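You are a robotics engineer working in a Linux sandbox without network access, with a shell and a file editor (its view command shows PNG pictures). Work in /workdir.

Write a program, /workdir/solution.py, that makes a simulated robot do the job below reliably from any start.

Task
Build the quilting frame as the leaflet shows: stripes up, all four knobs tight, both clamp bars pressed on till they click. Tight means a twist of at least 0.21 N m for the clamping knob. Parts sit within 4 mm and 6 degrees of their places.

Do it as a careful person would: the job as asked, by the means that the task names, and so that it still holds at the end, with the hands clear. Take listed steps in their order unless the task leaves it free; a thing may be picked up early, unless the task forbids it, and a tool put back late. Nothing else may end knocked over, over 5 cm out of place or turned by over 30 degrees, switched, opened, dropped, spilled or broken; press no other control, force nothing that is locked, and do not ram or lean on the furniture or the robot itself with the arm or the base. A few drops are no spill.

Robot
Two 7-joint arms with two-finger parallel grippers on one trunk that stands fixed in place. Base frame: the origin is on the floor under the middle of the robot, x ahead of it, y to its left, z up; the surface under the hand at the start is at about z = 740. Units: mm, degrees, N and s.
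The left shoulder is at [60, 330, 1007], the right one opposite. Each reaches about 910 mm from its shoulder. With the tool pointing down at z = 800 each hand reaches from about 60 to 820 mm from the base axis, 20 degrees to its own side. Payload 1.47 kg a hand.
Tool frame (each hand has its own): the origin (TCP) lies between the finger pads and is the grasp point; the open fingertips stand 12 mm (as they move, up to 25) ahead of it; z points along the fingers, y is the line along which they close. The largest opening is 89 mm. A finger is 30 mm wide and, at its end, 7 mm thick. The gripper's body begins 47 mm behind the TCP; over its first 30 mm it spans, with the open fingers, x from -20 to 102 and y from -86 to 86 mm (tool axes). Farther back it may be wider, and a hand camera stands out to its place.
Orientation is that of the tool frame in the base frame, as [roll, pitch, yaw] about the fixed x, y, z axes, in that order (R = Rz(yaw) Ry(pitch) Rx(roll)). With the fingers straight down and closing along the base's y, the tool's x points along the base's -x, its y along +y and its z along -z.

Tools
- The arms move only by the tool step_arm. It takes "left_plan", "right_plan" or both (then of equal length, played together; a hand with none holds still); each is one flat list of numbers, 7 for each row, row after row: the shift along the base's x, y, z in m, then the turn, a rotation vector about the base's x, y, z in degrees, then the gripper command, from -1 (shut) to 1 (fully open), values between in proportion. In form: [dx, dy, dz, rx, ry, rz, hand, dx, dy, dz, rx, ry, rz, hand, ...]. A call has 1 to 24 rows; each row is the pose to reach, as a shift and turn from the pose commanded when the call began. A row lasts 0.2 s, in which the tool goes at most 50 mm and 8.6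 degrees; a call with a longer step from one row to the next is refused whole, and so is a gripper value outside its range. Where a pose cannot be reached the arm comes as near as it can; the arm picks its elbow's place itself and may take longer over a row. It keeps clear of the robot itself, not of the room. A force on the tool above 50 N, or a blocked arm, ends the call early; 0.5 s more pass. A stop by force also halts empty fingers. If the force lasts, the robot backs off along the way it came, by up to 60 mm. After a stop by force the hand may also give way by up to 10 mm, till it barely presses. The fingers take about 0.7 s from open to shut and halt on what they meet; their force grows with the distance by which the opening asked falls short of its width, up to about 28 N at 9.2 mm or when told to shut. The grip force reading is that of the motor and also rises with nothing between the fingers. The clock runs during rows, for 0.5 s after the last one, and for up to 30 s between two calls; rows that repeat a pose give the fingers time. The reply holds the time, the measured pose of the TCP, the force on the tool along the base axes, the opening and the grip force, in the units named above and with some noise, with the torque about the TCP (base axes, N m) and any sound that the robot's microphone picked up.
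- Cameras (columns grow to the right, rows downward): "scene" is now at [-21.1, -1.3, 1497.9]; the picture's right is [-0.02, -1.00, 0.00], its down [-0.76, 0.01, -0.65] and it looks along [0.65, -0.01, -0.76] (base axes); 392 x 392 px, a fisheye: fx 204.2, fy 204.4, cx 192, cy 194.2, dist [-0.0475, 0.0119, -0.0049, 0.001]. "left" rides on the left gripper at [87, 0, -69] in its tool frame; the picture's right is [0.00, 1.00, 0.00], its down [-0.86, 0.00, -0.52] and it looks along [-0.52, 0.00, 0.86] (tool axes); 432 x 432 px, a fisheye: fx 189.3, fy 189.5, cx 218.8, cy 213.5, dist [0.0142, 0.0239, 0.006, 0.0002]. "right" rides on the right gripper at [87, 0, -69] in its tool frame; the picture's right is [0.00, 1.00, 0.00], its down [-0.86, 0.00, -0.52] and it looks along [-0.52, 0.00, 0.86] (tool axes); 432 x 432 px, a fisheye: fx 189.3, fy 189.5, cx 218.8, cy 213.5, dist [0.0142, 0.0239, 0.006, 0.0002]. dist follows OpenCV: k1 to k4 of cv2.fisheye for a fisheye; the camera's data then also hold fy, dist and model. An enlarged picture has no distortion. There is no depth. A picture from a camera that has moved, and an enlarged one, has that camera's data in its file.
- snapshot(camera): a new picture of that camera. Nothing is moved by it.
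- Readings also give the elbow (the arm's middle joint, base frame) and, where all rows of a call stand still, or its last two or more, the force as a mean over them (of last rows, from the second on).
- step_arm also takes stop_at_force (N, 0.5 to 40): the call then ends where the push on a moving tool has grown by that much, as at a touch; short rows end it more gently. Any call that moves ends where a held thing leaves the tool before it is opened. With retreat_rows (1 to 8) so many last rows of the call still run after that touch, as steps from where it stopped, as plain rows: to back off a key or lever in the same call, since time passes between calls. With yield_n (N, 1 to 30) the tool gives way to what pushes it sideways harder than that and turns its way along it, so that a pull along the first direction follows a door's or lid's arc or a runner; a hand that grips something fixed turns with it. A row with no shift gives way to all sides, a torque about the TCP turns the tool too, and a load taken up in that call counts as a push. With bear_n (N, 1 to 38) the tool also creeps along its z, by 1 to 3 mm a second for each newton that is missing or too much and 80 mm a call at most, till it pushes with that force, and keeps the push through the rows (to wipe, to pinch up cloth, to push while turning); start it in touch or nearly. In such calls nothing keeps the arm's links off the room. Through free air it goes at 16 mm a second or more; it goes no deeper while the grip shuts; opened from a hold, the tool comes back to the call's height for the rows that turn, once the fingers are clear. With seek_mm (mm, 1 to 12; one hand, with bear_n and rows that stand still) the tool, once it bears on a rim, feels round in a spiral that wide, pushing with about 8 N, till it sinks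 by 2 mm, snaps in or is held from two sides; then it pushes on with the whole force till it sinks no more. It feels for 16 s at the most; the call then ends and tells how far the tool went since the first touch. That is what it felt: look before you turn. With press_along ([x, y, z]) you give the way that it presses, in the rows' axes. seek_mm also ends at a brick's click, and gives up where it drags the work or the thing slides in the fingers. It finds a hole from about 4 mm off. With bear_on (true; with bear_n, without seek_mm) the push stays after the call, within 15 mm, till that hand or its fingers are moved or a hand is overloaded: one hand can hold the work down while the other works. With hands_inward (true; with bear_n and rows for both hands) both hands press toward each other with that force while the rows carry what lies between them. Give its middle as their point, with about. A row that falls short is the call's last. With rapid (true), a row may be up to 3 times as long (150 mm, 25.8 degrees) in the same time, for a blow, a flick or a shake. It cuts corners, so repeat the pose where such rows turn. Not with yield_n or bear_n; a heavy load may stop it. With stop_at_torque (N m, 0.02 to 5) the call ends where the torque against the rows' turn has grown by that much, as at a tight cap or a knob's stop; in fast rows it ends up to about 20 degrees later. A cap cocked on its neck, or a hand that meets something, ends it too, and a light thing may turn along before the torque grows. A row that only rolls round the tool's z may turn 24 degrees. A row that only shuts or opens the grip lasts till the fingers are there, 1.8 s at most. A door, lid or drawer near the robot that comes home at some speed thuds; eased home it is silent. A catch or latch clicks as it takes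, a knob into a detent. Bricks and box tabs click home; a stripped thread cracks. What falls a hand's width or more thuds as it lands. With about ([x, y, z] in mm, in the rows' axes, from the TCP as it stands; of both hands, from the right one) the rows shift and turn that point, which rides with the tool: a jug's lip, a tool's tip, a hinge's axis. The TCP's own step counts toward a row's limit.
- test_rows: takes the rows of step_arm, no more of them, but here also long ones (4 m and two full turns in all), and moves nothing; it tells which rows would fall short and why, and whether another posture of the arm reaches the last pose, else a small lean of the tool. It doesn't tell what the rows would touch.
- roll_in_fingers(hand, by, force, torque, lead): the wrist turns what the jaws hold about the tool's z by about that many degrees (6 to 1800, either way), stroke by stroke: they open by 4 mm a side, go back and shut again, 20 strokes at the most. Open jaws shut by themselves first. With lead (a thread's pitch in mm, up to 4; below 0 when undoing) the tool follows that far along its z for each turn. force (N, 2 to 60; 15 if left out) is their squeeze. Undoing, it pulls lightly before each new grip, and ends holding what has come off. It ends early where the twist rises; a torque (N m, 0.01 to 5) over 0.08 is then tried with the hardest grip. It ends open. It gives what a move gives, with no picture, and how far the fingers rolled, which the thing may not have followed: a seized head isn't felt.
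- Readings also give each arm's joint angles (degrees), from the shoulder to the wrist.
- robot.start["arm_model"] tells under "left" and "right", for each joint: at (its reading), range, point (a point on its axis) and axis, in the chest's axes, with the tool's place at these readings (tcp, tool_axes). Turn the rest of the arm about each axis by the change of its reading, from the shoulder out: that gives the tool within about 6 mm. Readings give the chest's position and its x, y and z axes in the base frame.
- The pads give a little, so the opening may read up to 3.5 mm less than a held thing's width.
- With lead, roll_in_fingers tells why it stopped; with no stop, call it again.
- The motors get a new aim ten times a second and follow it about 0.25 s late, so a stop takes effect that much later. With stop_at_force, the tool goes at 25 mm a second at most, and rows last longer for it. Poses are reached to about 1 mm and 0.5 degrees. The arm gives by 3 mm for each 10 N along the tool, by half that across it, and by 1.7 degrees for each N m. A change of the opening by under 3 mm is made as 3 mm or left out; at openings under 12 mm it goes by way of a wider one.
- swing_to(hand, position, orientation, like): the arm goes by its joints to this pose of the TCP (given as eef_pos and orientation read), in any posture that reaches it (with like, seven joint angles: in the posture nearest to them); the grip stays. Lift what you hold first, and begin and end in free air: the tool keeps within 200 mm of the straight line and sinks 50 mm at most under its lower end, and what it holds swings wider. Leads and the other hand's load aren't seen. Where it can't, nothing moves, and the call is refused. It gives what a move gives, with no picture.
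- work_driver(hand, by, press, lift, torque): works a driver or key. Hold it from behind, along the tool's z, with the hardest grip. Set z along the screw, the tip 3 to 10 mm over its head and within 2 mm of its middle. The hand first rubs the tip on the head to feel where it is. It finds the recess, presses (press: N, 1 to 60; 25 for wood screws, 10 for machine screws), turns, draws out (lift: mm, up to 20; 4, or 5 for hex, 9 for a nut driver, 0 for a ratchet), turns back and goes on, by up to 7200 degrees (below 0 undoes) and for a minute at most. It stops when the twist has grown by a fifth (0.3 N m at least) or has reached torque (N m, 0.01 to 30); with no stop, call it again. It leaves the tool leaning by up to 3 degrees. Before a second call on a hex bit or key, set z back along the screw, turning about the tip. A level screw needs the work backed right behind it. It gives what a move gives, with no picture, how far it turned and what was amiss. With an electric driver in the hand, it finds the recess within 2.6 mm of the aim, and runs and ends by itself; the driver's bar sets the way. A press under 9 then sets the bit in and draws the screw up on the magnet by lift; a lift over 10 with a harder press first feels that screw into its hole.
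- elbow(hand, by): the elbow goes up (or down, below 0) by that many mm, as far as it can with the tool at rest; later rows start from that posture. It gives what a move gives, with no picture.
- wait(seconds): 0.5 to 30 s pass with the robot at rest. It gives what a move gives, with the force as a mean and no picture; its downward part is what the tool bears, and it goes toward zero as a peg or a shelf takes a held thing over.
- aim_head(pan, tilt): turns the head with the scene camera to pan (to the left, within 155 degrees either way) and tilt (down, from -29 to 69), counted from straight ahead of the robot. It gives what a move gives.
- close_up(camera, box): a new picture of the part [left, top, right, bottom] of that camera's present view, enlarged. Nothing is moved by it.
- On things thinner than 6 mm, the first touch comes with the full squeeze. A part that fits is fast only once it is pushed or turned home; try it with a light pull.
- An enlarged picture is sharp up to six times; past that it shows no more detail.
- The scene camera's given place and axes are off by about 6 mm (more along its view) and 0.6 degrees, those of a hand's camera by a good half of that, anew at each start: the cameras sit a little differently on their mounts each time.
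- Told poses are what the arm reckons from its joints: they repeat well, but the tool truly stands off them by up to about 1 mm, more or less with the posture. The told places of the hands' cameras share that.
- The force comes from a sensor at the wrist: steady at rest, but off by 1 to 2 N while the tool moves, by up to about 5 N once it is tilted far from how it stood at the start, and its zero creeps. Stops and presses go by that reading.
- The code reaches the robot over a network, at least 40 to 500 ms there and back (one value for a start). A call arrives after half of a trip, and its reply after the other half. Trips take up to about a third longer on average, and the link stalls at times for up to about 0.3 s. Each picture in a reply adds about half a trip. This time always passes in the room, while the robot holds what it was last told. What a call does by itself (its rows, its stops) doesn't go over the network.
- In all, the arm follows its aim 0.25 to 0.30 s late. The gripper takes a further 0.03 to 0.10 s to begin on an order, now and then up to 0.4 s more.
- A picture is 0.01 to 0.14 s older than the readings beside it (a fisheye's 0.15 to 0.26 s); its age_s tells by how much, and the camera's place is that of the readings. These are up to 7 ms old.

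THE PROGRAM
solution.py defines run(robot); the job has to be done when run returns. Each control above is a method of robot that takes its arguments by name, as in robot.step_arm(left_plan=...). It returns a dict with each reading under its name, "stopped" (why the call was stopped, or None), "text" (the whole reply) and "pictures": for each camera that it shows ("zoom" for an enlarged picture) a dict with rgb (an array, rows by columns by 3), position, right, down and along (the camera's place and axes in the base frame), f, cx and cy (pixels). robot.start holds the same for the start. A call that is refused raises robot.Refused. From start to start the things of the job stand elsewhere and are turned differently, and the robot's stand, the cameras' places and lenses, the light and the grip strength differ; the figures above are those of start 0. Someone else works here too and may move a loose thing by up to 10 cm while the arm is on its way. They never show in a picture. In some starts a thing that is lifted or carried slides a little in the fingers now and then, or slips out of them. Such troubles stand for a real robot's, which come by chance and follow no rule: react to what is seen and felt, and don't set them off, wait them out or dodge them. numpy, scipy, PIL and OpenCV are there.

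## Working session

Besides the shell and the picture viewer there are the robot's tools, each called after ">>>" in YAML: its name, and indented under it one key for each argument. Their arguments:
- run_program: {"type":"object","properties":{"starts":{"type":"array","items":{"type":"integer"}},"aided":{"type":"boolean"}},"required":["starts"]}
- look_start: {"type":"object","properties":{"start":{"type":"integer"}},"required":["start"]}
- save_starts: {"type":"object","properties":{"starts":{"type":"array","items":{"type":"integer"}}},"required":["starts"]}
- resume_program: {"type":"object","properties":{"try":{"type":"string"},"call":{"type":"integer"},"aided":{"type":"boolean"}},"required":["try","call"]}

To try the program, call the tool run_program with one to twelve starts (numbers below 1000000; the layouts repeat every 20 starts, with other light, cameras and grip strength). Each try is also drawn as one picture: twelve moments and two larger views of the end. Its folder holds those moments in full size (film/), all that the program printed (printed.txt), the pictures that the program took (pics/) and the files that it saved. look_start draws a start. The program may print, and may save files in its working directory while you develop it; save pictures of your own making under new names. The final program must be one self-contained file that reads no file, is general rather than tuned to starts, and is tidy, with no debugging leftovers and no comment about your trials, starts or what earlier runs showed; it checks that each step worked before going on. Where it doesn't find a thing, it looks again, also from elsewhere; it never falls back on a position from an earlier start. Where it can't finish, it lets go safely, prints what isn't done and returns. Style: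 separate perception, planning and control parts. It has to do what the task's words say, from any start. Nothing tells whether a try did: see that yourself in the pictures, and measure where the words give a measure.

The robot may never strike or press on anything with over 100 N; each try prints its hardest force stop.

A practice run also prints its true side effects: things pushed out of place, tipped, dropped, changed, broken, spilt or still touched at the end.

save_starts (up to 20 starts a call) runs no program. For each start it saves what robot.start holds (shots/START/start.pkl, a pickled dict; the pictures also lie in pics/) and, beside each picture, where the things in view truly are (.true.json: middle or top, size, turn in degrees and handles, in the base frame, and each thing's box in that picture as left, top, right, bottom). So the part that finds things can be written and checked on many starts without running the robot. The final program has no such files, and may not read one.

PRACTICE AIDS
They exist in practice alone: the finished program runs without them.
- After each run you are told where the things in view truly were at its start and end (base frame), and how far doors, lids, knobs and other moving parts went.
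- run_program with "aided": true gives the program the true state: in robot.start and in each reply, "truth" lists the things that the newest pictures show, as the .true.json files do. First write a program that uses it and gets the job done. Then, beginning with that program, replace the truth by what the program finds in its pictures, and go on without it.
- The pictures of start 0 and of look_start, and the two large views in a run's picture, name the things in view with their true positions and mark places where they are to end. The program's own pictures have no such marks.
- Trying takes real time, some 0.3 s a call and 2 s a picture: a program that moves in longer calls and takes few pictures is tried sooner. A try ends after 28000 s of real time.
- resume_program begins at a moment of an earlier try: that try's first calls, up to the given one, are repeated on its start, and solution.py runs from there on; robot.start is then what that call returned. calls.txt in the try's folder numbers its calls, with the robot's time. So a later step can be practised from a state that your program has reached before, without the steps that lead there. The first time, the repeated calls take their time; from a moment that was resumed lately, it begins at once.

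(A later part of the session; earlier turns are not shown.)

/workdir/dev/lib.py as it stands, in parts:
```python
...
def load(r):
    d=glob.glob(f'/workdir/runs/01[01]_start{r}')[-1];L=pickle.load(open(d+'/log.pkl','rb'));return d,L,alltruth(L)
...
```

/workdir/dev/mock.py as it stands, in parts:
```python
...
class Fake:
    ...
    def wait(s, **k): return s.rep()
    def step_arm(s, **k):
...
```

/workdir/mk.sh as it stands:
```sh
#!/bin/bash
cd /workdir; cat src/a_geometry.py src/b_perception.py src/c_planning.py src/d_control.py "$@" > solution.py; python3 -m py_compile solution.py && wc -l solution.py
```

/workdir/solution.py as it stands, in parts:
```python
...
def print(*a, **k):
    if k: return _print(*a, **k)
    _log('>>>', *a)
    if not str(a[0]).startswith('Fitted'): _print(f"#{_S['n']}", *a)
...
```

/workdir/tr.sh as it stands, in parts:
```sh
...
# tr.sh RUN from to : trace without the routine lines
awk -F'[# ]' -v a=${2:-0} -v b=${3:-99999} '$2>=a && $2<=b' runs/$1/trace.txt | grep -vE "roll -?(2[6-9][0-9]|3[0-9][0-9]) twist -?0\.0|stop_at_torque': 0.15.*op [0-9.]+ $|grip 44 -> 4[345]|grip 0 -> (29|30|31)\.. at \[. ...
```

```bash
cd /workdir && awk -F'[# ]' '$2>=831 && $2<=961' runs/023_start109/trace.txt | grep -vE "support|sight_seat|choose_release|fit_frame" | cut -c1-170 | head -120; ls runs/023_start109/pics | tail -5; ls runs/023_start109/pics | wc -l
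```

```text
#831 t1423 insert False (0, -1.3) 
#837 t1426 fit_held 1.00 moved [ 0. -0. -0.] [-0.1  0.1  0. ] clamp bar at [395.  -98.  885.7] tilt 0.2 
#840 t1433     {'stop_at_force': 4} [446.0, -102.1, 893.0] F [-0.1, -0.1, 0.7] T [0.11, -0.01, -0.01] op 20.0 stopped in row 6 (left hand): FORCE; the commanded pose now 
#842 t1433 fit_held 1.00 moved [-0.5  0.4 -0.1] [-0.1  0.2 -0. ] clamp bar at [ 444.9 -102.   863.7] tilt 0.4 
#842 t1433 rise 9.1 
#843 t1436 insert False (2.6, 0) 
#849 t1440 fit_held 1.00 moved [ 0.6 -0.4 -0. ] [-0.  -0.3 -0. ] clamp bar at [395.7 -97.7 885.1] tilt 0.4 
#852 t1447     {'stop_at_force': 4} [446.3, -97.2, 892.9] F [-0.1, 0.0, 0.3] T [0.06, 0.01, 0.0] op 20.0 stopped in row 5 (left hand): FORCE; the commanded pose now lies 
#854 t1447 fit_held 1.00 moved [-0.3  0.1 -0. ] [-0.1  0.   0. ] clamp bar at [445.3 -97.5 863.6] tilt 0.3 
#854 t1447 rise 8.8 
#855 t1450 insert False (-2.6, 0) 
#861 t1453 fit_held 1.00 moved [ 0.2 -0.2 -0. ] [-0.  -0.1  0. ] clamp bar at [395.6 -97.3 885.5] tilt 0.2 
#864 t1460     {'stop_at_force': 4} [444.4, -100.8, 893.0] F [0.1, 0.0, 0.6] T [0.08, 0.01, -0.01] op 20.0 stopped in row 7 (left hand): FORCE; the commanded pose now lie
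#866 t1460 fit_held 1.00 moved [-0.   0.4 -0. ] [-0.   0.2  0. ] clamp bar at [ 443.4 -101.3  863.8] tilt 0.2 
#866 t1460 rise 9.0 
#867 t1464 insert False (1.6, 2) 
#873 t1467 fit_held 1.00 moved [ 0.1 -0.4 -0. ] [ 0.   0.2 -0.1] clamp bar at [395.5 -97.9 884.8] tilt 0.1 
#876 t1474     {'stop_at_force': 4} [448.5, -98.2, 892.6] F [-0.2, -0.2, 0.0] T [0.04, -0.03, -0.01] op 20.0 stopped in row 7 (left hand): FORCE; the commanded pose now l
#878 t1474 fit_held 1.00 moved [ 0.2  0.3 -0. ] [-0.  -0.3  0. ] clamp bar at [447.6 -98.8 863.5] tilt 0.3 
#878 t1474 rise 8.9 
#879 t1478 insert False (-1.6, -2) 
#885 t1481 fit_held 1.00 moved [-0.4 -0.2 -0. ] [-0.   0.2 -0.1] clamp bar at [395.7 -97.1 885. ] tilt 0.2 
#888 t1488     {'stop_at_force': 4} [448.6, -101.3, 892.6] F [-0.3, 0.2, 0.2] T [-0.01, -0.02, -0.02] op 20.0 stopped in row 6 (left hand): FORCE; the commanded pose now 
#890 t1488 fit_held 1.00 moved [-0.1  0.1  0. ] [-0.  -0.   0.1] clamp bar at [ 447.8 -101.4  863.4] tilt 0.2 
#890 t1488 rise 8.7 
#891 t1492 insert False (1.6, -2) 
#897 t1495 fit_held 1.00 moved [-0.1 -0.2 -0. ] [-0.  -0.2 -0.1] clamp bar at [395.1 -97.9 885. ] tilt 0.2 
#900 t1502     {'stop_at_force': 4} [443.6, -98.0, 893.0] F [0.2, 0.0, 0.6] T [0.07, 0.01, -0.02] op 20.0 stopped in row 7 (left hand): FORCE; the commanded pose now lies
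#902 t1502 fit_held 1.00 moved [0.4 0.3 0. ] [-0.1  0.1  0.1] clamp bar at [442.7 -98.6 863.9] tilt 0.2 
#902 t1502 rise 9.0 
#903 t1506 insert False (-1.6, 2) 
#908 t1511 fit_held 1.00 moved [ 0.  -0.3 -0. ] [-0.  -0.1 -0. ] clamp bar at [522.4  12.6 889.8] tilt 0.2 
#909 t1516     {'stop_at_force': 2.5} [522.2, 13.3, 901.7] F [0.2, 0.0, 1.4] T [0.06, 0.12, -0.02] op 20.0 
#910 t1517 grip 38 -> 38.0 at [522.1  13.5 900.4] lean 1 j7 36.9 
#911 t1519 next_task ===== right clamp bar [522.7  12.8 876.5] -> [-72.   0.] 
#914 t1525 swing [-12.9 -35.   -0.5 129.6  -0.3  85.4   0.1] at [ 350.   400.7 1080.2] 
#914 t1525 withdraw park 
#920 t1533 pin_down 1.00 clamp bar at [522.3  12.7 872.6] tilt 0.6 
#920 t1533 fit_resting clamp bar at [522.3  12.7 872.6] tilt 0.5 
#925 t1538 fit_resting clamp bar at [522.3  12.6 872.7] tilt 0.5 
#926 t1542     {'stop_at_force': 4} [523.1, 12.4, 896.9] F [0.4, -0.3, -0.5] T [0.01, 0.03, 0.02] op 38.0 
#927 t1544 grip 0 -> 20.0 at [523.   12.4 897. ] lean 1 j7 50.4 
#930 t1546 fit_held 1.00 moved [0.2 0.8 0. ] [-0.   0.2  0. ] clamp bar at [522.6  12.1 902.9] tilt 0.6 
#936 t1552 fit_held 1.00 moved [ 1.1 -1.3  0. ] [-0.   0.   0.1] clamp bar at [393.6 -96.4 885. ] tilt 0.1 
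#939 t1561     {'stop_at_force': 4} [445.4, -100.9, 881.9] F [0.8, -0.9, 0.8] T [-0.01, 0.19, 0.02] op 20.0 stopped in row 9 (right hand): FORCE; the commanded pose now l
#941 t1561 fit_held 1.00 moved [ 0.  -0.2  0. ] [-0.   0.1 -0.1] clamp bar at [ 444.6 -100.3  857.5] tilt 0.2 
#941 t1561 rise 2.7 
#941 t1561 insert True (0, 0) 
#942 t1564 grip 38 -> 38.0 at [ 445.4 -100.9  881.9] lean 0 j7 -55.4 
#942 t1564 rise 2.7 
#946 t1570     {'stop_at_force': 4} [445.2, -100.6, 890.8] F [0.6, 0.0, 0.5] T [-0.04, 0.1, 0.02] op 0.0 stopped in row 8 (right hand): FORCE; the commanded pose now lies
#947 t1573     {'bear_n': 36} [446.0, -100.3, 889.3] F [-14.4, -9.5, 35.1] T [-0.23, 0.5, -0.02] op 0.0 heard: snap
#950 t1578 grip 50.0 -> 50.0 at [ 444.7 -100.1  918.5] lean 0 j7 -58.2 
#951 t1578 rise 0.7 
#951 t1578 sits True clamp bar [-72.   0.] score 1.00 
#951 t1578 confirm >>> Fitted clamp bar 
#955 t1583 rise 3.0 
#955 t1583 sits True knob [ -72. -115.] score 0.89 
#955 t1583 rise -0.1 
#955 t1583 sits True knob [-72. 115.] score 0.92 
#955 t1583 rise 0.5 
#955 t1583 sits True knob [  72. -115.] score 0.77 
#955 t1583 rise 0.4 
#955 t1583 sits True knob [ 72. 115.] score 0.94 
#955 t1583 rise 1.1 
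#955 t1583 sits True clamp bar [-72.   0.] score 1.00 
#955 t1583 rise 1.4 
#955 t1583 sits True clamp bar [72.  0.] score 0.93 
#955 t1583 inspect done 
#960 t1597 swing [ 17.2 -23.5   0.5 121.4   0.3  82.1  -0.2] at [ 400.1 -220.  1079.8] 
#961 t1600 swing [-36.7 -19.6  -2.5 118.   -0.9  81.6   0.6] at [ 350.1 -571.2 1080. ] 
#961 t1600 withdraw park 
#961 t1600 >>> The quilting frame is built.
994_zoom.png
998_zoom.json
998_zoom.png
999_zoom.json
999_zoom.png
522
```

```bash
cd /workdir && awk -F'[# ]' '$2>=780 && $2<=1167' runs/023_start108/trace.txt | grep -vE "support|sight_seat|choose_release|fit_frame" | sed -E "s/\{'stop_at_force': ([0-9.]+)\}/feel\1/; s/; the commanded.*//; s/stopped in row/STOP/; s/ +/ /g" | cut -c1-150 | head -220
```

```text
#786 t1228 fit_held 0.99 moved [-0.8 -0.9 0. ] [-0.1 0. 0. ] clamp bar at [548.4 -23.1 884.5] tilt 0.2 
#789 t1235 feel4 [601.4, -23.8, 888.3] F [0.6, 0.2, -0.7] T [-0.04, 0.06, 0.01] op 20.8 STOP 7 (right hand): FORCE
#791 t1235 fit_held 1.00 moved [-0.2 0.1 0. ] [-0.1 -0.1 0. ] clamp bar at [602.1 -24.5 863.4] tilt 0.3 
#791 t1235 rise 8.7 
#792 t1238 insert False (0, 0) 
#799 t1240 fit_held 1.00 moved [0. 0. 0.] [-0.1 0.1 0.1] clamp bar at [551.6 -24.8 884.7] tilt 0.1 
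#802 t1247 feel4 [602.2, -23.9, 888.3] F [0.6, 0.1, -0.3] T [-0.04, 0.09, 0.01] op 20.5 STOP 7 (right hand): FORCE
#804 t1247 fit_held 1.00 moved [-0.2 0.1 0. ] [-0.1 -0.3 -0. ] clamp bar at [602.8 -24.7 863.4] tilt 0.3 
#804 t1247 rise 8.7 
#805 t1250 insert False (0, 0) 
#812 t1253 fit_held 1.00 moved [0.3 0. 0. ] [-0.1 0.2 0.1] clamp bar at [551.5 -24.9 885.5] tilt 0.2 
#815 t1259 feel4 [602.0, -23.3, 888.3] F [0.2, -0.3, -0.8] T [0.0, 0.06, 0.01] op 20.5 STOP 7 (right hand): FORCE
#817 t1259 fit_held 1.00 moved [-0.3 -0.1 0. ] [-0.1 0. -0.1] clamp bar at [602.5 -24.2 863.3] tilt 0.2 
#817 t1259 rise 8.5 
#818 t1262 insert False (1.3, 0) 
#825 t1265 fit_held 1.00 moved [0.2 0.1 0. ] [-0.1 -0.1 0.1] clamp bar at [551.9 -24.6 885.8] tilt 0.1 
#828 t1272 feel4 [601.2, -24.8, 882.9] F [0.8, 0.8, -1.9] T [0.1, 0.06, 0.04] op 20.0 STOP 8 (right hand): FORCE
#830 t1272 fit_held 1.00 moved [ 0.1 0.2 -0.1] [-0.1 -0.7 -0. ] clamp bar at [601.9 -25.2 858. ] tilt 0.5 
#830 t1272 rise 3.5 
#830 t1272 insert True (-1.3, 0) 
#831 t1274 grip 38 -> 38.1 at [601.4 -25.6 883.9] lean 1 j7 -55.3 
#831 t1274 rise 3.5 
#835 t1279 feel4 [602.4, -25.0, 891.4] F [0.3, 0.1, -0.2] T [0.01, 0.08, 0.01] op 0.0 STOP 8 (right hand): FORCE
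#836 t1282 {'bear_n': 36} [606.6, -24.8, 890.4] F [-10.0, -8.6, 36.2] T [-0.29, 0.47, 0.05] op 0.0 heard: snap
#839 t1286 grip 50.0 -> 49.7 at [598.1 -24.4 907.9] lean 1 j7 -55.2 
#841 t1286 rise 0.7 
#841 t1286 sits True clamp bar [-72. 0.] score 1.00 
#841 t1286 confirm >>> Fitted clamp bar 
#841 t1286 next_task ===== left clamp bar [561.1 391.7 757.2] -> [72. 0.] 
#844 t1294 swing [-29. -28.3 -0.2 125. 0. 83.4 0. ] at [ 350. -491.8 1080.2] 
#844 t1294 withdraw park 
#850 t1302 pin_down 0.73 clamp bar at [559.8 392.1 755.3] tilt 5.0 
#850 t1302 fit_resting clamp bar at [559.8 392.1 755.3] tilt 4.8 
#855 t1306 fit_resting clamp bar at [560.1 392. 755.5] tilt 4.4 
#856 t1310 feel4 [540.4, 401.0, 777.0] F [-0.1, -0.3, -0.1] T [0.03, 0.0, 0.0] op 38.1 
#857 t1311 grip 0 -> 20.0 at [540.4 401.1 777.1] lean 5 j7 -34.3 
#860 t1313 fit_held 1.00 moved [0.4 0.3 0. ] [-0. -0.1 0. ] clamp bar at [560. 392.1 785.7] tilt 4.5 
#863 t1316 {} [529.6, 368.7, 929.4] F [-0.1, -0.3, -0.2] T [0.03, -0.01, 0.0] op 0.0 heard: thud | STOP 7 (left hand): the held thing left the tool
#863 t1316 >>> Setback: the clamp bar has left the fingers.
#869 t1324 rise -0.4 
#869 t1324 sits True knob [ -72. -115.] score 0.62 
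#869 t1324 rise 0.6 
#869 t1324 sits True knob [-72. 115.] score 0.87 
#869 t1324 rise 2.1 
#869 t1324 sits True knob [ 72. -115.] score 0.85 
#869 t1324 rise 0.0 
#869 t1324 sits True knob [ 72. 115.] score 0.88 
#869 t1324 rise 1.2 
#869 t1324 sits True clamp bar [-72. 0.] score 0.97 
#869 t1324 inspect done 
#870 t1324 test: left hand would fall short: row 20, 21, 22, 23, 24 (row 20: joint 7 at its end (1 is at the shoulder); short by 3.0 mm and 109.0 degr
#874 t1335 swing [ 17.3 -23.5 0.5 121.3 0.3 82. -0.4] at [ 400.3 220.1 1080.1] 
#874 t1335 withdraw way 
#877 t1338 search clamp bar 0.73@[570.9 485.8 751.2] 
#883 t1346 pin_down 0.87 clamp bar at [570.1 481.2 750.2] tilt 88.5 
#883 t1346 fit_resting clamp bar at [570.1 481.2 750.2] tilt 88.5 
#883 t1346 next_task ===== left clamp bar [570.1 484.7 750.2] -> [72. 0.] 
#889 t1353 pin_down 0.89 clamp bar at [570. 481.5 749.9] tilt 88.5 
#889 t1353 fit_resting clamp bar at [570. 481.5 749.9] tilt 88.5 
#894 t1357 fit_resting clamp bar at [570.1 481.2 750.4] tilt 88.7 
#895 t1361 feel4 [570.4, 483.9, 770.9] F [0.0, -0.8, 0.1] T [0.11, -0.01, 0.0] op 30.5 
#896 t1362 grip 0 -> 11.9 at [570.4 483.9 771. ] lean 1 j7 -20.9 
#899 t1364 fit_held 0.98 moved [-0.3 0.2 0. ] [-0.1 0.3 0.1] clamp bar at [569.6 480.3 780.7] tilt 88.8 
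#902 t1372 swing [ 15.4 -23.5 2. 121.3 0.8 82.1 -0.7] at [ 400.4 220.2 1080.4] 
#902 t1372 withdraw way 
#908 t1382 fit_held 0.97 moved [ 0.6 -0. -0. ] [-0.1 -0.2 -0. ] clamp bar at [526.4 92.1 889.3] tilt 0.4 
#909 t1386 feel2.5 [526.5, 112.6, 876.0] F [2.6, -0.7, -1.6] T [-0.23, -0.04, -0.34] op 11.9 
#910 t1388 grip 30 -> 30.0 at [526.5 112.7 876. ] lean 90 j7 115.8 
#911 t1389 next_task ===== left clamp bar [526.7 92. 875.8] -> [72. 0.] 
#912 t1389 test: left hand would fall short: row 22, 23, 24 (row 22: joint 7 at its end (1 is at the shoulder); short by 3.0 mm and 137.0 degrees; ano
#913 t1389 test: left hand would fall short: row 18, 19, 20, 21, 22, 23, 24 (row 18: joint 7 at its end (1 is at the shoulder); short by 3.0 mm and 13
#917 t1401 swing [ 17.9 -23.5 0.1 121.3 0. 82.2 0. ] at [ 399.9 219.9 1080. ] 
#917 t1401 withdraw use 
#923 t1406 pin_down 0.97 clamp bar at [525.9 91.1 873. ] tilt 0.6 
#923 t1406 fit_resting clamp bar at [525.9 91.1 872.9] tilt 0.5 
#928 t1410 fit_resting clamp bar at [525.9 91. 872.9] tilt 0.2 
#929 t1413 feel4 [525.6, 91.6, 897.6] F [0.2, -0.5, -0.1] T [0.07, 0.04, 0.0] op 38.1 
#930 t1414 grip 0 -> 20.0 at [525.6 91.5 897.9] lean 1 j7 28.7 
#933 t1416 fit_held 1.00 moved [-0.1 0.3 0.1] [0. 0.1 0. ] clamp bar at [526. 91. 903.5] tilt 0.6 
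#939 t1422 fit_held 0.98 moved [0.5 0.1 0.1] [-0. 1.2 -0.1] clamp bar at [405.1 -23.8 885. ] tilt 1.3 
#942 t1427 feel4 [456.1, -22.3, 891.7] F [-0.1, -0.4, -0.6] T [0.06, -0.01, 0.0] op 20.0 STOP 3 (left hand): FORCE
#944 t1427 fit_held 0.97 moved [0.1 0.3 0.1] [-0. 0.1 -0.1] clamp bar at [455.5 -22.5 866.5] tilt 0.2 
#944 t1427 rise 11.6 
#945 t1430 insert False (0, 0) 
#951 t1432 fit_held 0.98 moved [-0.3 -0.3 0.1] [0. 0. 0.2] clamp bar at [405. -22. 884.6] tilt 0.3 
#954 t1438 feel4 [455.4, -22.4, 888.3] F [0.5, -1.7, -1.0] T [0.04, 0.02, 0.05] op 20.0 STOP 5 (left hand): FORCE
#956 t1438 fit_held 0.96 moved [ 0.3 -0.1 0.1] [-0. -0.1 -0.1] clamp bar at [455. -22.5 862.9] tilt 0.3 
#956 t1438 rise 8.1 
#957 t1441 insert False (0, 0) 
#963 t1443 fit_held 0.94 moved [-0.1 0.2 0.1] [ 0. 0.1 -0.1] clamp bar at [405.7 -21.2 885.1] tilt 0.4 
#966 t1449 feel4 [455.7, -23.2, 891.9] F [-0.6, 0.0, 0.1] T [0.04, 0.02, -0.02] op 20.0 STOP 4 (left hand): FORCE
#968 t1449 fit_held 1.00 moved [0. 0.2 0.1] [-0. -0.1 0.1] clamp bar at [455.2 -23.1 866.4] tilt 0.4 
#968 t1449 rise 11.8 
#969 t1452 insert False (1.3, 0) 
#975 t1454 fit_held 1.00 moved [-0.1 -0.2 0.1] [ 0. -0.1 0.1] clamp bar at [406. -21.9 884.9] tilt 0.2 
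#978 t1460 feel4 [456.1, -20.3, 892.3] F [-0.4, -0.4, 0.4] T [0.02, -0.02, 0.0] op 20.0 STOP 5 (left hand): FORCE
#980 t1460 fit_held 0.96 moved [ 0.2 -0.2 0.1] [ 0. -0.1 -0.2] clamp bar at [455.8 -20.6 866.7] tilt 0.4 
#980 t1460 rise 12.1 
#981 t1463 insert False (-1.3, 0) 
#987 t1465 fit_held 0.98 moved [-0.2 0.3 0.1] [-0. 0.1 0.1] clamp bar at [405. -22. 884.8] tilt 0.1 
#990 t1470 feel4 [454.3, -22.3, 892.5] F [0.4, -0.4, 0.0] T [0.07, -0.05, 0.03] op 20.0 STOP 3 (left hand): FORCE
#992 t1470 fit_held 1.00 moved [0. 0.2 0.1] [ 0. -0. 0.1] clamp bar at [453.6 -22.3 866.7] tilt 0.1 
#992 t1470 rise 11.8 
#993 t1473 insert False (0, 1.3) 
#999 t1476 fit_held 0.98 moved [-0. -0.3 0.1] [0. 0.2 0. ] clamp bar at [405.7 -21.4 885.1] tilt 0.2 
#1002 t1481 feel4 [457.7, -22.3, 892.7] F [-0.4, 0.1, 1.2] T [-0.02, -0.01, -0.01] op 20.0 STOP 4 (left hand): FORCE
#1004 t1481 fit_held 0.99 moved [0.1 0.4 0.1] [-0. -0.2 -0.1] clamp bar at [456.8 -22.3 866.7] tilt 0.1 
#1004 t1481 rise 11.8 
#1005 t1484 insert False (0, -1.3) 
#1011 t1487 fit_held 1.00 moved [ 0. -0.2 0.1] [0. 0. 0.] clamp bar at [405.2 -21.8 885.3] tilt 0.1 
#1014 t1492 feel4 [456.0, -24.7, 892.8] F [0.0, -0.2, 1.0] T [0.02, 0.03, -0.01] op 20.0 STOP 4 (left hand): FORCE
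#1016 t1492 fit_held 1.00 moved [-0.8 0.2 0.1] [-0. 0.2 -0. ] clamp bar at [455.2 -23.9 866.7] tilt 0.2 
#1016 t1492 rise 12.0 
#1017 t1495 insert False (2.6, 0) 
#1023 t1497 fit_held 1.00 moved [ 0.5 -0.2 0.1] [ 0. -0.1 -0. ] clamp bar at [405.6 -22.5 884.5] tilt 0.1 
#1026 t1503 feel4 [456.4, -19.7, 892.6] F [-0.3, 0.0, 0.9] T [-0.01, 0.01, -0.02] op 20.0 STOP 4 (left hand): FORCE
#1028 t1503 fit_held 1.00 moved [-0.3 0.1 0.1] [0. 0.1 0. ] clamp bar at [455.6 -19. 866.3] tilt 0.1 
#1028 t1503 rise 11.4 
#1029 t1506 insert False (-2.6, 0) 
#1035 t1508 fit_held 1.00 moved [ 0.5 -0.2 0.1] [ 0. -0.4 0. ] clamp bar at [404.8 -22.3 885.1] tilt 0.4 
#1038 t1514 feel4 [453.9, -23.7, 892.2] F [0.0, 0.0, 0.0] T [0.0, 0.0, 0.0] op 20.0 STOP 5 (left hand): FORCE
#1040 t1514 fit_held 1.00 moved [-0.6 0.4 0.1] [-0. 0.2 0. ] clamp bar at [453.1 -23. 865.8] tilt 0.4 
#1040 t1514 rise 11.1 
#1041 t1517 insert False (1.6, 2) 
#1047 t1519 fit_held 1.00 moved [ 0.6 -0.5 0.1] [ 0. 0.2 -0. ] clamp bar at [405.6 -22.5 884.8] tilt 0.3 
#1050 t1525 feel4 [457.9, -21.0, 892.6] F [-0.2, 0.1, 1.2] T [-0.01, -0.01, -0.01] op 20.0 STOP 5 (left hand): FORCE
#1052 t1525 fit_held 1.00 moved [0.1 0.1 0.1] [ 0. -0.4 0. ] clamp bar at [457.3 -20.9 866.2] tilt 0.6 
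#1052 t1525 rise 11.9 
#1053 t1527 insert False (-1.6, -2) 
#1059 t1530 fit_held 1.00 moved [ 0. -0. 0.1] [0. 0.2 0.1] clamp bar at [404.8 -21.4 885.3] tilt 0.5 
#1062 t1536 feel4 [457.6, -23.5, 892.3] F [-0.3, -0.2, 1.1] T [0.0, 0.04, -0.03] op 20.0 STOP 5 (left hand): FORCE
#1064 t1536 fit_held 1.00 moved [-0.3 0.1 0.1] [-0. -0.1 -0. ] clamp bar at [457. -23.2 865.5] tilt 0.1 
#1064 t1536 rise 10.6 
#1065 t1538 insert False (1.6, -2) 
#1071 t1541 fit_held 1.00 moved [ 0.1 -0.2 0.1] [ 0. -0.2 -0. ] clamp bar at [405.5 -22. 884.8] tilt 0.2 
#1074 t1547 feel4 [454.5, -20.8, 891.4] F [1.0, -1.9, 0.4] T [0.0, -0.01, 0.04] op 20.0 STOP 6 (left hand): FORCE
#1076 t1547 fit_held 1.00 moved [0.2 0.4 0.1] [-0. -0. -0.1] clamp bar at [453.7 -21.1 864.6] tilt 0.4 
#1076 t1547 rise 10.0 
#1077 t1549 insert False (-1.6, 2) 
#1082 t1555 fit_held 1.00 moved [-0.2 -0.4 0.1] [0. 0.2 0. ] clamp bar at [526.3 94.1 888.9] tilt 0.1 
#1083 t1558 feel2.5 [526.7, 94.4, 900.8] F [0.0, -0.5, 0.5] T [0.07, -0.01, 0.0] op 20.0 STOP 10 (left hand): FORCE
#1084 t1559 grip 38 -> 38.1 at [526.7 94.4 900.8] lean 1 j7 27.9 
#1085 t1561 next_task ===== left clamp bar [526.7 94.1 877.8] -> [72. 0.] 
#1091 t1566 pin_down 0.95 clamp bar at [526.5 94.5 873.3] tilt 0.5 
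#1091 t1566 fit_resting clamp bar at [526.5 94.5 873.3] tilt 0.5 
#1096 t1570 fit_resting clamp bar at [526.5 94.3 873.4] tilt 0.8 
#1097 t1574 feel4 [525.9, 94.0, 898.2] F [0.1, -0.4, 0.1] T [0.06, 0.03, 0.0] op 38.1 
#1098 t1575 grip 0 -> 20.0 at [525.9 93.9 898.3] lean 1 j7 29.1 
#1101 t1577 fit_held 1.00 moved [-0.3 0.3 0.1] [-0. 0. 0.] clamp bar at [526.9 93.7 903.5] tilt 0.5 
#1107 t1582 fit_held 1.00 moved [0.6 0.3 0.1] [ 0. -0. -0.] clamp bar at [405.1 -22.3 884.9] tilt 0.3 
#1110 t1588 feel4 [455.9, -21.9, 888.3] F [0.1, -0.4, -0.4] T [0.06, 0.05, 0.0] op 20.0 STOP 6 (left hand): FORCE
#1112 t1588 fit_held 1.00 moved [-0. 0. 0.1] [ 0. -0.3 0.1] clamp bar at [455.3 -22.5 863.1] tilt 0.3 
#1112 t1588 rise 8.5 
#1113 t1591 insert False (0, 0) 
#1119 t1594 fit_held 1.00 moved [-0.3 0.3 0.1] [ 0. 0.1 -0. ] clamp bar at [405.4 -21.2 885.4] tilt 0.4 
#1122 t1600 feel4 [455.7, -21.9, 888.0] F [0.0, -0.2, -0.3] T [0.05, 0.04, -0.01] op 20.0 STOP 7 (left hand): FORCE
#1124 t1600 fit_held 1.00 moved [ 0.1 -0.4 0. ] [ 0. -0.3 0. ] clamp bar at [455.1 -22.3 862.8] tilt 0.5 
#1124 t1600 rise 8.3 
#1125 t1602 insert False (0, 0) 
#1131 t1605 fit_held 1.00 moved [-0.1 0. 0.1] [ 0. 0.4 -0.1] clamp bar at [405.6 -21.8 885.5] tilt 0.6 
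#1134 t1611 feel4 [456.5, -22.6, 889.4] F [-0.4, 0.2, 0.2] T [0.03, 0.02, -0.02] op 20.0 STOP 5 (left hand): FORCE
#1136 t1611 fit_held 1.00 moved [-0.1 -0.1 0. ] [ 0. -0.2 0. ] clamp bar at [455.9 -22.9 864. ] tilt 0.3 
#1136 t1611 rise 9.4 
#1137 t1614 insert False (1.3, 0) 
#1143 t1616 fit_held 1.00 moved [-0.1 -0.3 0.1] [ 0. 0.1 -0. ] clamp bar at [405.5 -22.5 885.5] tilt 0.4 
#1146 t1622 feel4 [455.3, -21.4, 883.4] F [-0.3, -0.9, 0.8] T [-0.07, 0.01, 0.01] op 20.0 STOP 8 (left hand): FORCE
#1148 t1622 fit_held 1.00 moved [0.3 0.5 0.1] [ 0. -0.1 0. ] clamp bar at [454.7 -21.9 857.8] tilt 0.3 
#1148 t1622 rise 3.0 
#1148 t1622 insert True (-1.3, 0) 
#1149 t1625 grip 38 -> 38.1 at [455.8 -20.4 883.4] lean 1 j7 -43.4 
#1149 t1625 rise 3.0 
#1153 t1630 feel4 [456.1, -22.5, 890.4] F [0.2, -0.1, 0.6] T [-0.01, 0.03, 0.0] op 0.0 STOP 9 (left hand): FORCE
#1154 t1633 {'bear_n': 36} [455.9, -23.1, 888.9] F [-12.0, 11.2, 35.9] T [0.28, 0.35, 0.0] op 0.0 heard: snap
#1157 t1637 grip 50.0 -> 50.0 at [455.1 -21.3 915.2] lean 0 j7 -44.1 
#1158 t1637 rise 0.9 
#1158 t1637 sits True clamp bar [72. 0.] score 0.99 
#1158 t1637 confirm >>> Fitted clamp bar 
#1162 t1642 rise 0.4 
#1162 t1642 sits True knob [ -72. -115.] score 0.77 
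#1162 t1642 rise -0.5 
#1162 t1642 sits True knob [-72. 115.] score 0.91 
#1162 t1642 rise 2.4 
#1162 t1642 sits True knob [ 72. -115.] score 0.85 
#1162 t1642 rise -0.1 
#1162 t1642 sits True knob [ 72. 115.] score 0.87 
#1162 t1642 rise 0.6 
#1162 t1642 sits True clamp bar [-72. 0.] score 0.96 
#1162 t1642 rise 0.8 
#1162 t1642 sits True clamp bar [72. 0.] score 1.00 
#1162 t1642 inspect done 
#1167 t1654 swing [-21.4 -32.2 -0.7 127.7 -0.1 84.5 -0.1] at [ 349.4 448.1 1080.2] 
#1167 t1654 withdraw park 
#1167 t1654 >>> The quilting frame is built.
```

```bash
cd /workdir && sed -n '938,946p' runs/023_start108/calls.txt | cut -c1-200; sed -n '772,777p' runs/023_start109/calls.txt | cut -c1-200; python3 - <<'E'
import pickle
R=pickle.load(open('runs/023_start108/replies.pkl','rb'))
for n in (942,954):
    print(R[n][0], {k:v for k,v in R[n][1].items() if 'plan' not in k}); print(R[n][2]['text'])
import numpy as np
print(np.array(R[942][1]['left_plan']).reshape(-1,7).round(4))
print(R[941][2]['left_eef_pos'])
E
cat > dev/seek_test.py <<'E'
def run(robot):
    def show(tag, r):
        print(tag, r["left_eef_pos"], r["left_orientation"], r["left_ft_force"], r["left_opening"], r["time_s"],
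              [l for l in r["text"].split("\n") if not l.startswith(("left_", "right_", "chest", "head", "time_s"))])
    still = [0, 0, 0, 0, 0, 0, -1]
    show("start", robot.start)
    show("bear", robot.step_arm(left_plan=still * 8, bear_n=4))
    show("after", robot.wait(seconds=0.5))
    show("seek", robot.step_arm(left_plan=still * 8, bear_n=8, seek_mm=3))
    show("after", robot.wait(seconds=0.5))
E
cp dev/seek_test.py solution.py
```

```text
938 1422.8 s close_up
939 1423.0 s close_up
940 1424.0 s test_rows
941 1426.1 s step_arm
942 1427.3 s step_arm
943 1427.5 s close_up
944 1427.7 s close_up
945 1430.0 s step_arm
946 1430.3 s test_rows
772 1355.0 s test_rows
773 1357.2 s step_arm
774 1359.3 s step_arm
775 1359.6 s close_up
776 1360.1 s close_up
777 1362.8 s step_arm
step_arm {'stop_at_force': 4}
time_s: 1427.3
left_eef_pos: [456.1, -22.3, 891.7]
left_orientation: [-179.9, 1.6, -90.0]
left_ft_force: [-0.1, -0.4, -0.6]
left_wrist_torque: [0.06, -0.01, 0.0]
left_opening: 20.0
left_gripper_force: 28.2
left_joint angles: [24.4, 17.4, 19.4, 108.5, -8.3, 56.4, -42.3]
left_elbow: [176.1, 257.9, 1271.9]
right_eef_pos: [350.0, -491.9, 1080.3]
right_orientation: [-180.0, 0.0, -29.1]
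right_ft_force: [0.5, 0.1, -1.2]
right_wrist_torque: [0.01, 0.08, 0.01]
right_opening: 49.7
right_gripper_force: 0.1
right_joint angles: [-28.9, -28.3, -0.2, 125.0, -0.1, 83.4, 0.0]
right_elbow: [-21.0, -285.0, 1290.2]
left joints allow a turn about the tool's z of: [160.0, -230.0]
chest position: [-0.0, -0.2, 1007.1]
chest axes: [[1.0, 0.0, 0.0], [0.0, 1.0, 0.0], [0.0, 0.0, 1.0]]
head pan, tilt: [-12.4, 67.4]
stopped in row 3 (left hand): the force on the tool changed by as much as was asked; the commanded pose now lies on the row's line, as far along as the tool got
step_arm {'stop_at_force': 4}
time_s: 1438.3
left_eef_pos: [455.4, -22.4, 888.3]
left_orientation: [179.7, 1.6, -89.9]
left_ft_force: [0.5, -1.7, -1.0]
left_wrist_torque: [0.04, 0.02, 0.05]
left_opening: 20.0
left_gripper_force: 27.5
left_joint angles: [24.2, 17.8, 19.6, 108.5, -8.2, 56.2, -42.3]
left_elbow: [177.0, 257.9, 1271.2]
right_eef_pos: [350.0, -492.0, 1080.2]
right_orientation: [-180.0, 0.0, -29.1]
right_ft_force: [0.5, 0.2, -1.2]
right_wrist_torque: [0.0, 0.06, 0.01]
right_opening: 49.7
right_gripper_force: 0.0
right_joint angles: [-28.9, -28.3, -0.2, 125.0, -0.1, 83.4, 0.0]
right_elbow: [-21.0, -285.0, 1290.2]
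left joints allow a turn about the tool's z of: [140.0, -220.0]
chest position: [-0.0, -0.2, 1007.1]
chest axes: [[1.0, 0.0, 0.0], [0.0, 1.0, 0.0], [0.0, 0.0, 1.0]]
head pan, tilt: [-12.4, 67.4]
stopped in row 5 (left hand): the force on the tool changed by as much as was asked; the commanded pose now lies on the row's line, as far along as the tool got
[[-0.00e+00  0.00e+00 -2.50e-03 -7.00e-04  1.64e-02  8.40e-03 -1.00e+00]
 [-0.00e+00  0.00e+00 -5.00e-03 -1.30e-03  3.28e-02  1.68e-02 -1.00e+00]
 [-0.00e+00  0.00e+00 -6.00e-03 -1.30e-03  3.28e-02  1.68e-02 -1.00e+00]
 [-0.00e+00  0.00e+00 -8.00e-03 -1.30e-03  3.28e-02  1.68e-02 -1.00e+00]
 [-0.00e+00  0.00e+00 -1.00e-02 -1.30e-03  3.28e-02  1.68e-02 -1.00e+00]
 [-0.00e+00  0.00e+00 -1.20e-02 -1.30e-03  3.28e-02  1.68e-02 -1.00e+00]
 [-0.00e+00  0.00e+00 -1.40e-02 -1.30e-03  3.28e-02  1.68e-02 -1.00e+00]
 [-0.00e+00  0.00e+00 -1.50e-02 -1.30e-03  3.28e-02  1.68e-02 -1.00e+00]
 [-0.00e+00  0.00e+00 -1.50e-02 -1.30e-03  3.28e-02  1.68e-02 -1.00e+00]]
[455.8, -22.0, 894.2]
```

```bash
cd /workdir && cat > dev/seek_test.py <<'E'
def run(robot):
    def show(tag, r):
        print(tag, r["left_eef_pos"], r["left_orientation"], r["left_ft_force"], r["left_wrist_torque"], r["left_opening"], r["time_s"],
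              [l[:230] for l in r["text"].split("\n") if not l.startswith(("left", "right_", "chest", "head", "time_s"))])
        return r
    def rows(zs): return [v for z in zs for v in (0, 0, z / 1000, 0, 0, 0, -1)]
    top = show("start", robot.start)["left_eef_pos"][2]
    def back(r):
        d = top - r["left_eef_pos"][2]
        return show("  up", robot.step_arm(left_plan=rows([d / 2, d, d])))
    down = [-2.5, -5, -6, -8, -10, -12, -14, -15, -15]
    for force in (4, 4, 6, 8):
        back(show(f"feel {force}", robot.step_arm(left_plan=rows(down), stop_at_force=force)))
    for i in range(7):
        r = show("step", robot.step_arm(left_plan=rows([-1, -1, -1])))
    back(r)
    r = show("bear", robot.step_arm(left_plan=rows([0] * 10), bear_n=4))
    show("after", robot.wait(seconds=0.5))
    show("seek", robot.step_arm(left_plan=rows([0] * 8), bear_n=8, seek_mm=3))
    show("after", robot.wait(seconds=0.5))
E
cp dev/seek_test.py solution.py
```

```text
(no output)
```

>>> resume_program:
  try: "023_start108"
  call: 941

```text
start 108: the program ran to its end; ended at 1471 s after 20 calls; force stops 0; side effects: frame bar0 is still touched; picture: runs/024_start108/film.png
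truly, at the start (base frame, mm): frame base middle [527.0, -23.0, 759.0], turned -90.0 degrees; frame leg middle [586.0, 168.0, 802.0], turned -90.0 degrees; frame leg middle [588.0, -212.0, 802.0], turned -90.0 degrees; frame leg middle [511.0, 167.0, 802.0], turned -90.0 degrees; frame leg middle [513.0, -213.0, 802.0], turned -90.0 degrees; short rail middle [521.0, 227.0, 754.0], turned 0.0 degrees; striped long rail middle [481.0, 287.0, 754.0], turned 0.0 degrees; short rail middle [524.0, -273.0, 754.0], turned 0.0 degrees; striped long rail middle [484.0, -333.0, 754.0], turned 0.0 degrees; clamping knob middle [332.0, -249.0, 756.0], turned -26.0 degrees; clamping knob middle [376.0, -120.0, 756.0], turned -34.0 degrees; clamping knob middle [385.0, 89.0, 756.0], turned -130.0 degrees; clamping knob middle [418.0, -202.0, 756.0], turned -79.0 degrees; clamp bar middle [561.0, 392.0, 754.0], turned 156.0 degrees; clamp bar middle [456.0, -470.0, 750.0], turned 165.0 degrees; red project board middle [482.0, -23.0, 744.0], turned -90.0 degrees
truly, at the end (base frame, mm): frame base middle [526.0, -22.0, 759.0], turned -90.0 degrees; frame leg middle [599.0, 92.0, 808.0], turned -92.0 degrees; frame leg middle [598.0, -138.0, 808.0], turned -92.0 degrees; frame leg middle [455.0, 93.0, 808.0], turned -91.0 degrees; frame leg middle [453.0, -137.0, 808.0], turned -92.0 degrees; short rail middle [526.0, 93.0, 835.0], turned 0.0 degrees; striped long rail middle [454.0, -21.0, 847.0], turned -90.0 degrees; short rail middle [526.0, -137.0, 835.0], turned -1.0 degrees; striped long rail middle [599.0, -23.0, 847.0], turned 90.0 degrees; clamping knob middle [453.0, -137.0, 861.0], turned 116.0 degrees; clamping knob middle [599.0, 92.0, 861.0], turned -112.0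 degrees; clamping knob middle [455.0, 93.0, 861.0], turned 115.0 degrees; clamping knob middle [598.0, -138.0, 861.0], turned 156.0 degrees; clamp bar middle [454.0, -21.0, 856.0], turned -90.0 degrees; clamp bar middle [599.0, -23.0, 855.0], turned -90.0 degrees; red project board middle [483.0, -23.0, 744.0], turned -90.0 degrees
e row's line, as far along as the tool got"]
  up [455.8, -22.3, 894.7] [-179.9, 1.6, -90.0] [0.0, -0.2, -0.8] [0.02, 0.01, 0.0] 20.0 1428.6 []
feel 4 [455.3, -22.2, 886.6] [180.0, 1.4, -89.9] [-0.7, -1.0, 0.8] [-0.04, -0.01, 0.04] 20.0 1430.5 ["stopped in row 6 (left hand): the force on the tool changed by as much as was asked; the commanded pose now lies on the row's line, as far along as the tool got"]
  up [456.5, -22.3, 894.4] [-179.9, 1.6, -90.0] [0.0, -0.4, -0.7] [0.06, 0.0, -0.01] 20.0 1431.8 []
feel 6 [455.7, -22.2, 886.2] [180.0, 1.1, -89.9] [-0.1, -0.4, 0.9] [-0.02, -0.01, 0.0] 20.0 1433.9 ["stopped in row 7 (left hand): the force on the tool changed by as much as was asked; the commanded pose now lies on the row's line, as far along as the tool got"]
  up [455.7, -21.5, 893.8] [-179.9, 1.6, -89.9] [-0.1, -0.6, -0.4] [0.08, -0.02, 0.0] 20.0 1435.1 []
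feel 8 [455.2, -22.3, 886.2] [-179.9, 1.3, -89.8] [-0.5, -0.8, 0.5] [0.0, 0.0, -0.02] 20.0 1437.3 ["stopped in row 8 (left hand): the force on the tool changed by as much as was asked; the commanded pose now lies on the row's line, as far along as the tool got"]
  up [455.4, -22.3, 894.0] [-179.9, 1.4, -89.8] [0.0, -0.4, -0.6] [0.05, 0.02, 0.0] 20.0 1438.6 []
step [455.4, -22.3, 892.6] [-179.9, 1.4, -89.8] [0.1, -0.5, -0.5] [0.06, 0.02, 0.0] 20.0 1439.8 []
step [455.4, -22.2, 891.6] [-179.9, 1.4, -89.8] [0.0, -0.6, -0.5] [0.07, 0.01, 0.0] 20.0 1441.1 []
step [455.4, -22.2, 891.7] [-179.9, 1.4, -89.8] [0.0, -0.6, -0.4] [0.07, 0.01, 0.0] 20.0 1442.4 []
step [455.6, -21.9, 889.8] [-180.0, 1.3, -89.9] [-0.5, -2.0, -0.5] [-0.01, -0.04, -0.01] 20.0 1443.7 []
step [455.6, -22.1, 889.0] [180.0, 1.4, -89.8] [-0.6, -0.9, 0.7] [0.07, 0.02, 0.03] 20.0 1445.0 []
step [455.5, -22.1, 887.6] [180.0, 1.3, -89.8] [-0.2, -1.1, -0.3] [0.07, -0.01, 0.0] 20.0 1446.3 []
step [455.4, -22.1, 886.5] [-179.9, 1.3, -89.8] [0.1, -0.8, -0.2] [0.07, 0.01, 0.0] 20.0 1447.5 []
  up [456.0, -22.1, 895.1] [-179.9, 1.4, -89.8] [0.1, -0.6, -0.8] [0.08, 0.01, 0.0] 20.0 1448.8 []
bear [455.5, -22.0, 885.7] [-180.0, 0.8, -89.7] [-1.5, -1.0, 3.1] [-0.18, 0.05, 0.06] 20.0 1451.5 []
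after [455.5, -22.0, 885.7] [-180.0, 0.8, -89.7] [-1.6, -1.1, 3.3] [-0.17, 0.03, 0.06] 20.0 1452.7 []
seek [453.4, -21.4, 884.7] [180.0, 1.1, -89.6] [-2.6, -3.2, 7.3] [-0.18, 0.01, -0.36] 20.0 1469.9 ['the left tool went since the first touch: [-2.1, 0.9, -0.8]']
after [453.4, -21.4, 884.7] [180.0, 1.1, -89.6] [-2.7, -3.2, 7.3] [-0.16, 0.0, -0.36] 20.0 1471.1 []
```

```bash
cd /workdir && ./mk.sh && cut -c1-200 runs/024_start108/printed.txt
```

```text
2068 solution.py
start [455.8, -22.1, 894.3] [-179.9, 1.6, -90.0] [-0.1, -0.6, -0.5] [0.08, -0.02, -0.01] 20.0 1426.1 []
feel 4 [455.8, -22.2, 891.5] [-179.9, 1.6, -90.0] [-0.1, -0.4, -0.6] [0.06, -0.01, 0.0] 20.0 1427.3 ["stopped in row 3 (left hand): the force on the tool changed by as much as was asked; the commanded
  up [455.8, -22.3, 894.7] [-179.9, 1.6, -90.0] [0.0, -0.2, -0.8] [0.02, 0.01, 0.0] 20.0 1428.6 []
feel 4 [455.3, -22.2, 886.6] [180.0, 1.4, -89.9] [-0.7, -1.0, 0.8] [-0.04, -0.01, 0.04] 20.0 1430.5 ["stopped in row 6 (left hand): the force on the tool changed by as much as was asked; the commanded
  up [456.5, -22.3, 894.4] [-179.9, 1.6, -90.0] [0.0, -0.4, -0.7] [0.06, 0.0, -0.01] 20.0 1431.8 []
feel 6 [455.7, -22.2, 886.2] [180.0, 1.1, -89.9] [-0.1, -0.4, 0.9] [-0.02, -0.01, 0.0] 20.0 1433.9 ["stopped in row 7 (left hand): the force on the tool changed by as much as was asked; the commanded 
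  up [455.7, -21.5, 893.8] [-179.9, 1.6, -89.9] [-0.1, -0.6, -0.4] [0.08, -0.02, 0.0] 20.0 1435.1 []
feel 8 [455.2, -22.3, 886.2] [-179.9, 1.3, -89.8] [-0.5, -0.8, 0.5] [0.0, 0.0, -0.02] 20.0 1437.3 ["stopped in row 8 (left hand): the force on the tool changed by as much as was asked; the commanded p
  up [455.4, -22.3, 894.0] [-179.9, 1.4, -89.8] [0.0, -0.4, -0.6] [0.05, 0.02, 0.0] 20.0 1438.6 []
step [455.4, -22.3, 892.6] [-179.9, 1.4, -89.8] [0.1, -0.5, -0.5] [0.06, 0.02, 0.0] 20.0 1439.8 []
step [455.4, -22.2, 891.6] [-179.9, 1.4, -89.8] [0.0, -0.6, -0.5] [0.07, 0.01, 0.0] 20.0 1441.1 []
step [455.4, -22.2, 891.7] [-179.9, 1.4, -89.8] [0.0, -0.6, -0.4] [0.07, 0.01, 0.0] 20.0 1442.4 []
step [455.6, -21.9, 889.8] [-180.0, 1.3, -89.9] [-0.5, -2.0, -0.5] [-0.01, -0.04, -0.01] 20.0 1443.7 []
step [455.6, -22.1, 889.0] [180.0, 1.4, -89.8] [-0.6, -0.9, 0.7] [0.07, 0.02, 0.03] 20.0 1445.0 []
step [455.5, -22.1, 887.6] [180.0, 1.3, -89.8] [-0.2, -1.1, -0.3] [0.07, -0.01, 0.0] 20.0 1446.3 []
step [455.4, -22.1, 886.5] [-179.9, 1.3, -89.8] [0.1, -0.8, -0.2] [0.07, 0.01, 0.0] 20.0 1447.5 []
  up [456.0, -22.1, 895.1] [-179.9, 1.4, -89.8] [0.1, -0.6, -0.8] [0.08, 0.01, 0.0] 20.0 1448.8 []
bear [455.5, -22.0, 885.7] [-180.0, 0.8, -89.7] [-1.5, -1.0, 3.1] [-0.18, 0.05, 0.06] 20.0 1451.5 []
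after [455.5, -22.0, 885.7] [-180.0, 0.8, -89.7] [-1.6, -1.1, 3.3] [-0.17, 0.03, 0.06] 20.0 1452.7 []
seek [453.4, -21.4, 884.7] [180.0, 1.1, -89.6] [-2.6, -3.2, 7.3] [-0.18, 0.01, -0.36] 20.0 1469.9 ['the left tool went since the first touch: [-2.1, 0.9, -0.8]']
after [453.4, -21.4, 884.7] [180.0, 1.1, -89.6] [-2.7, -3.2, 7.3] [-0.16, 0.0, -0.36] 20.0 1471.1 []
```

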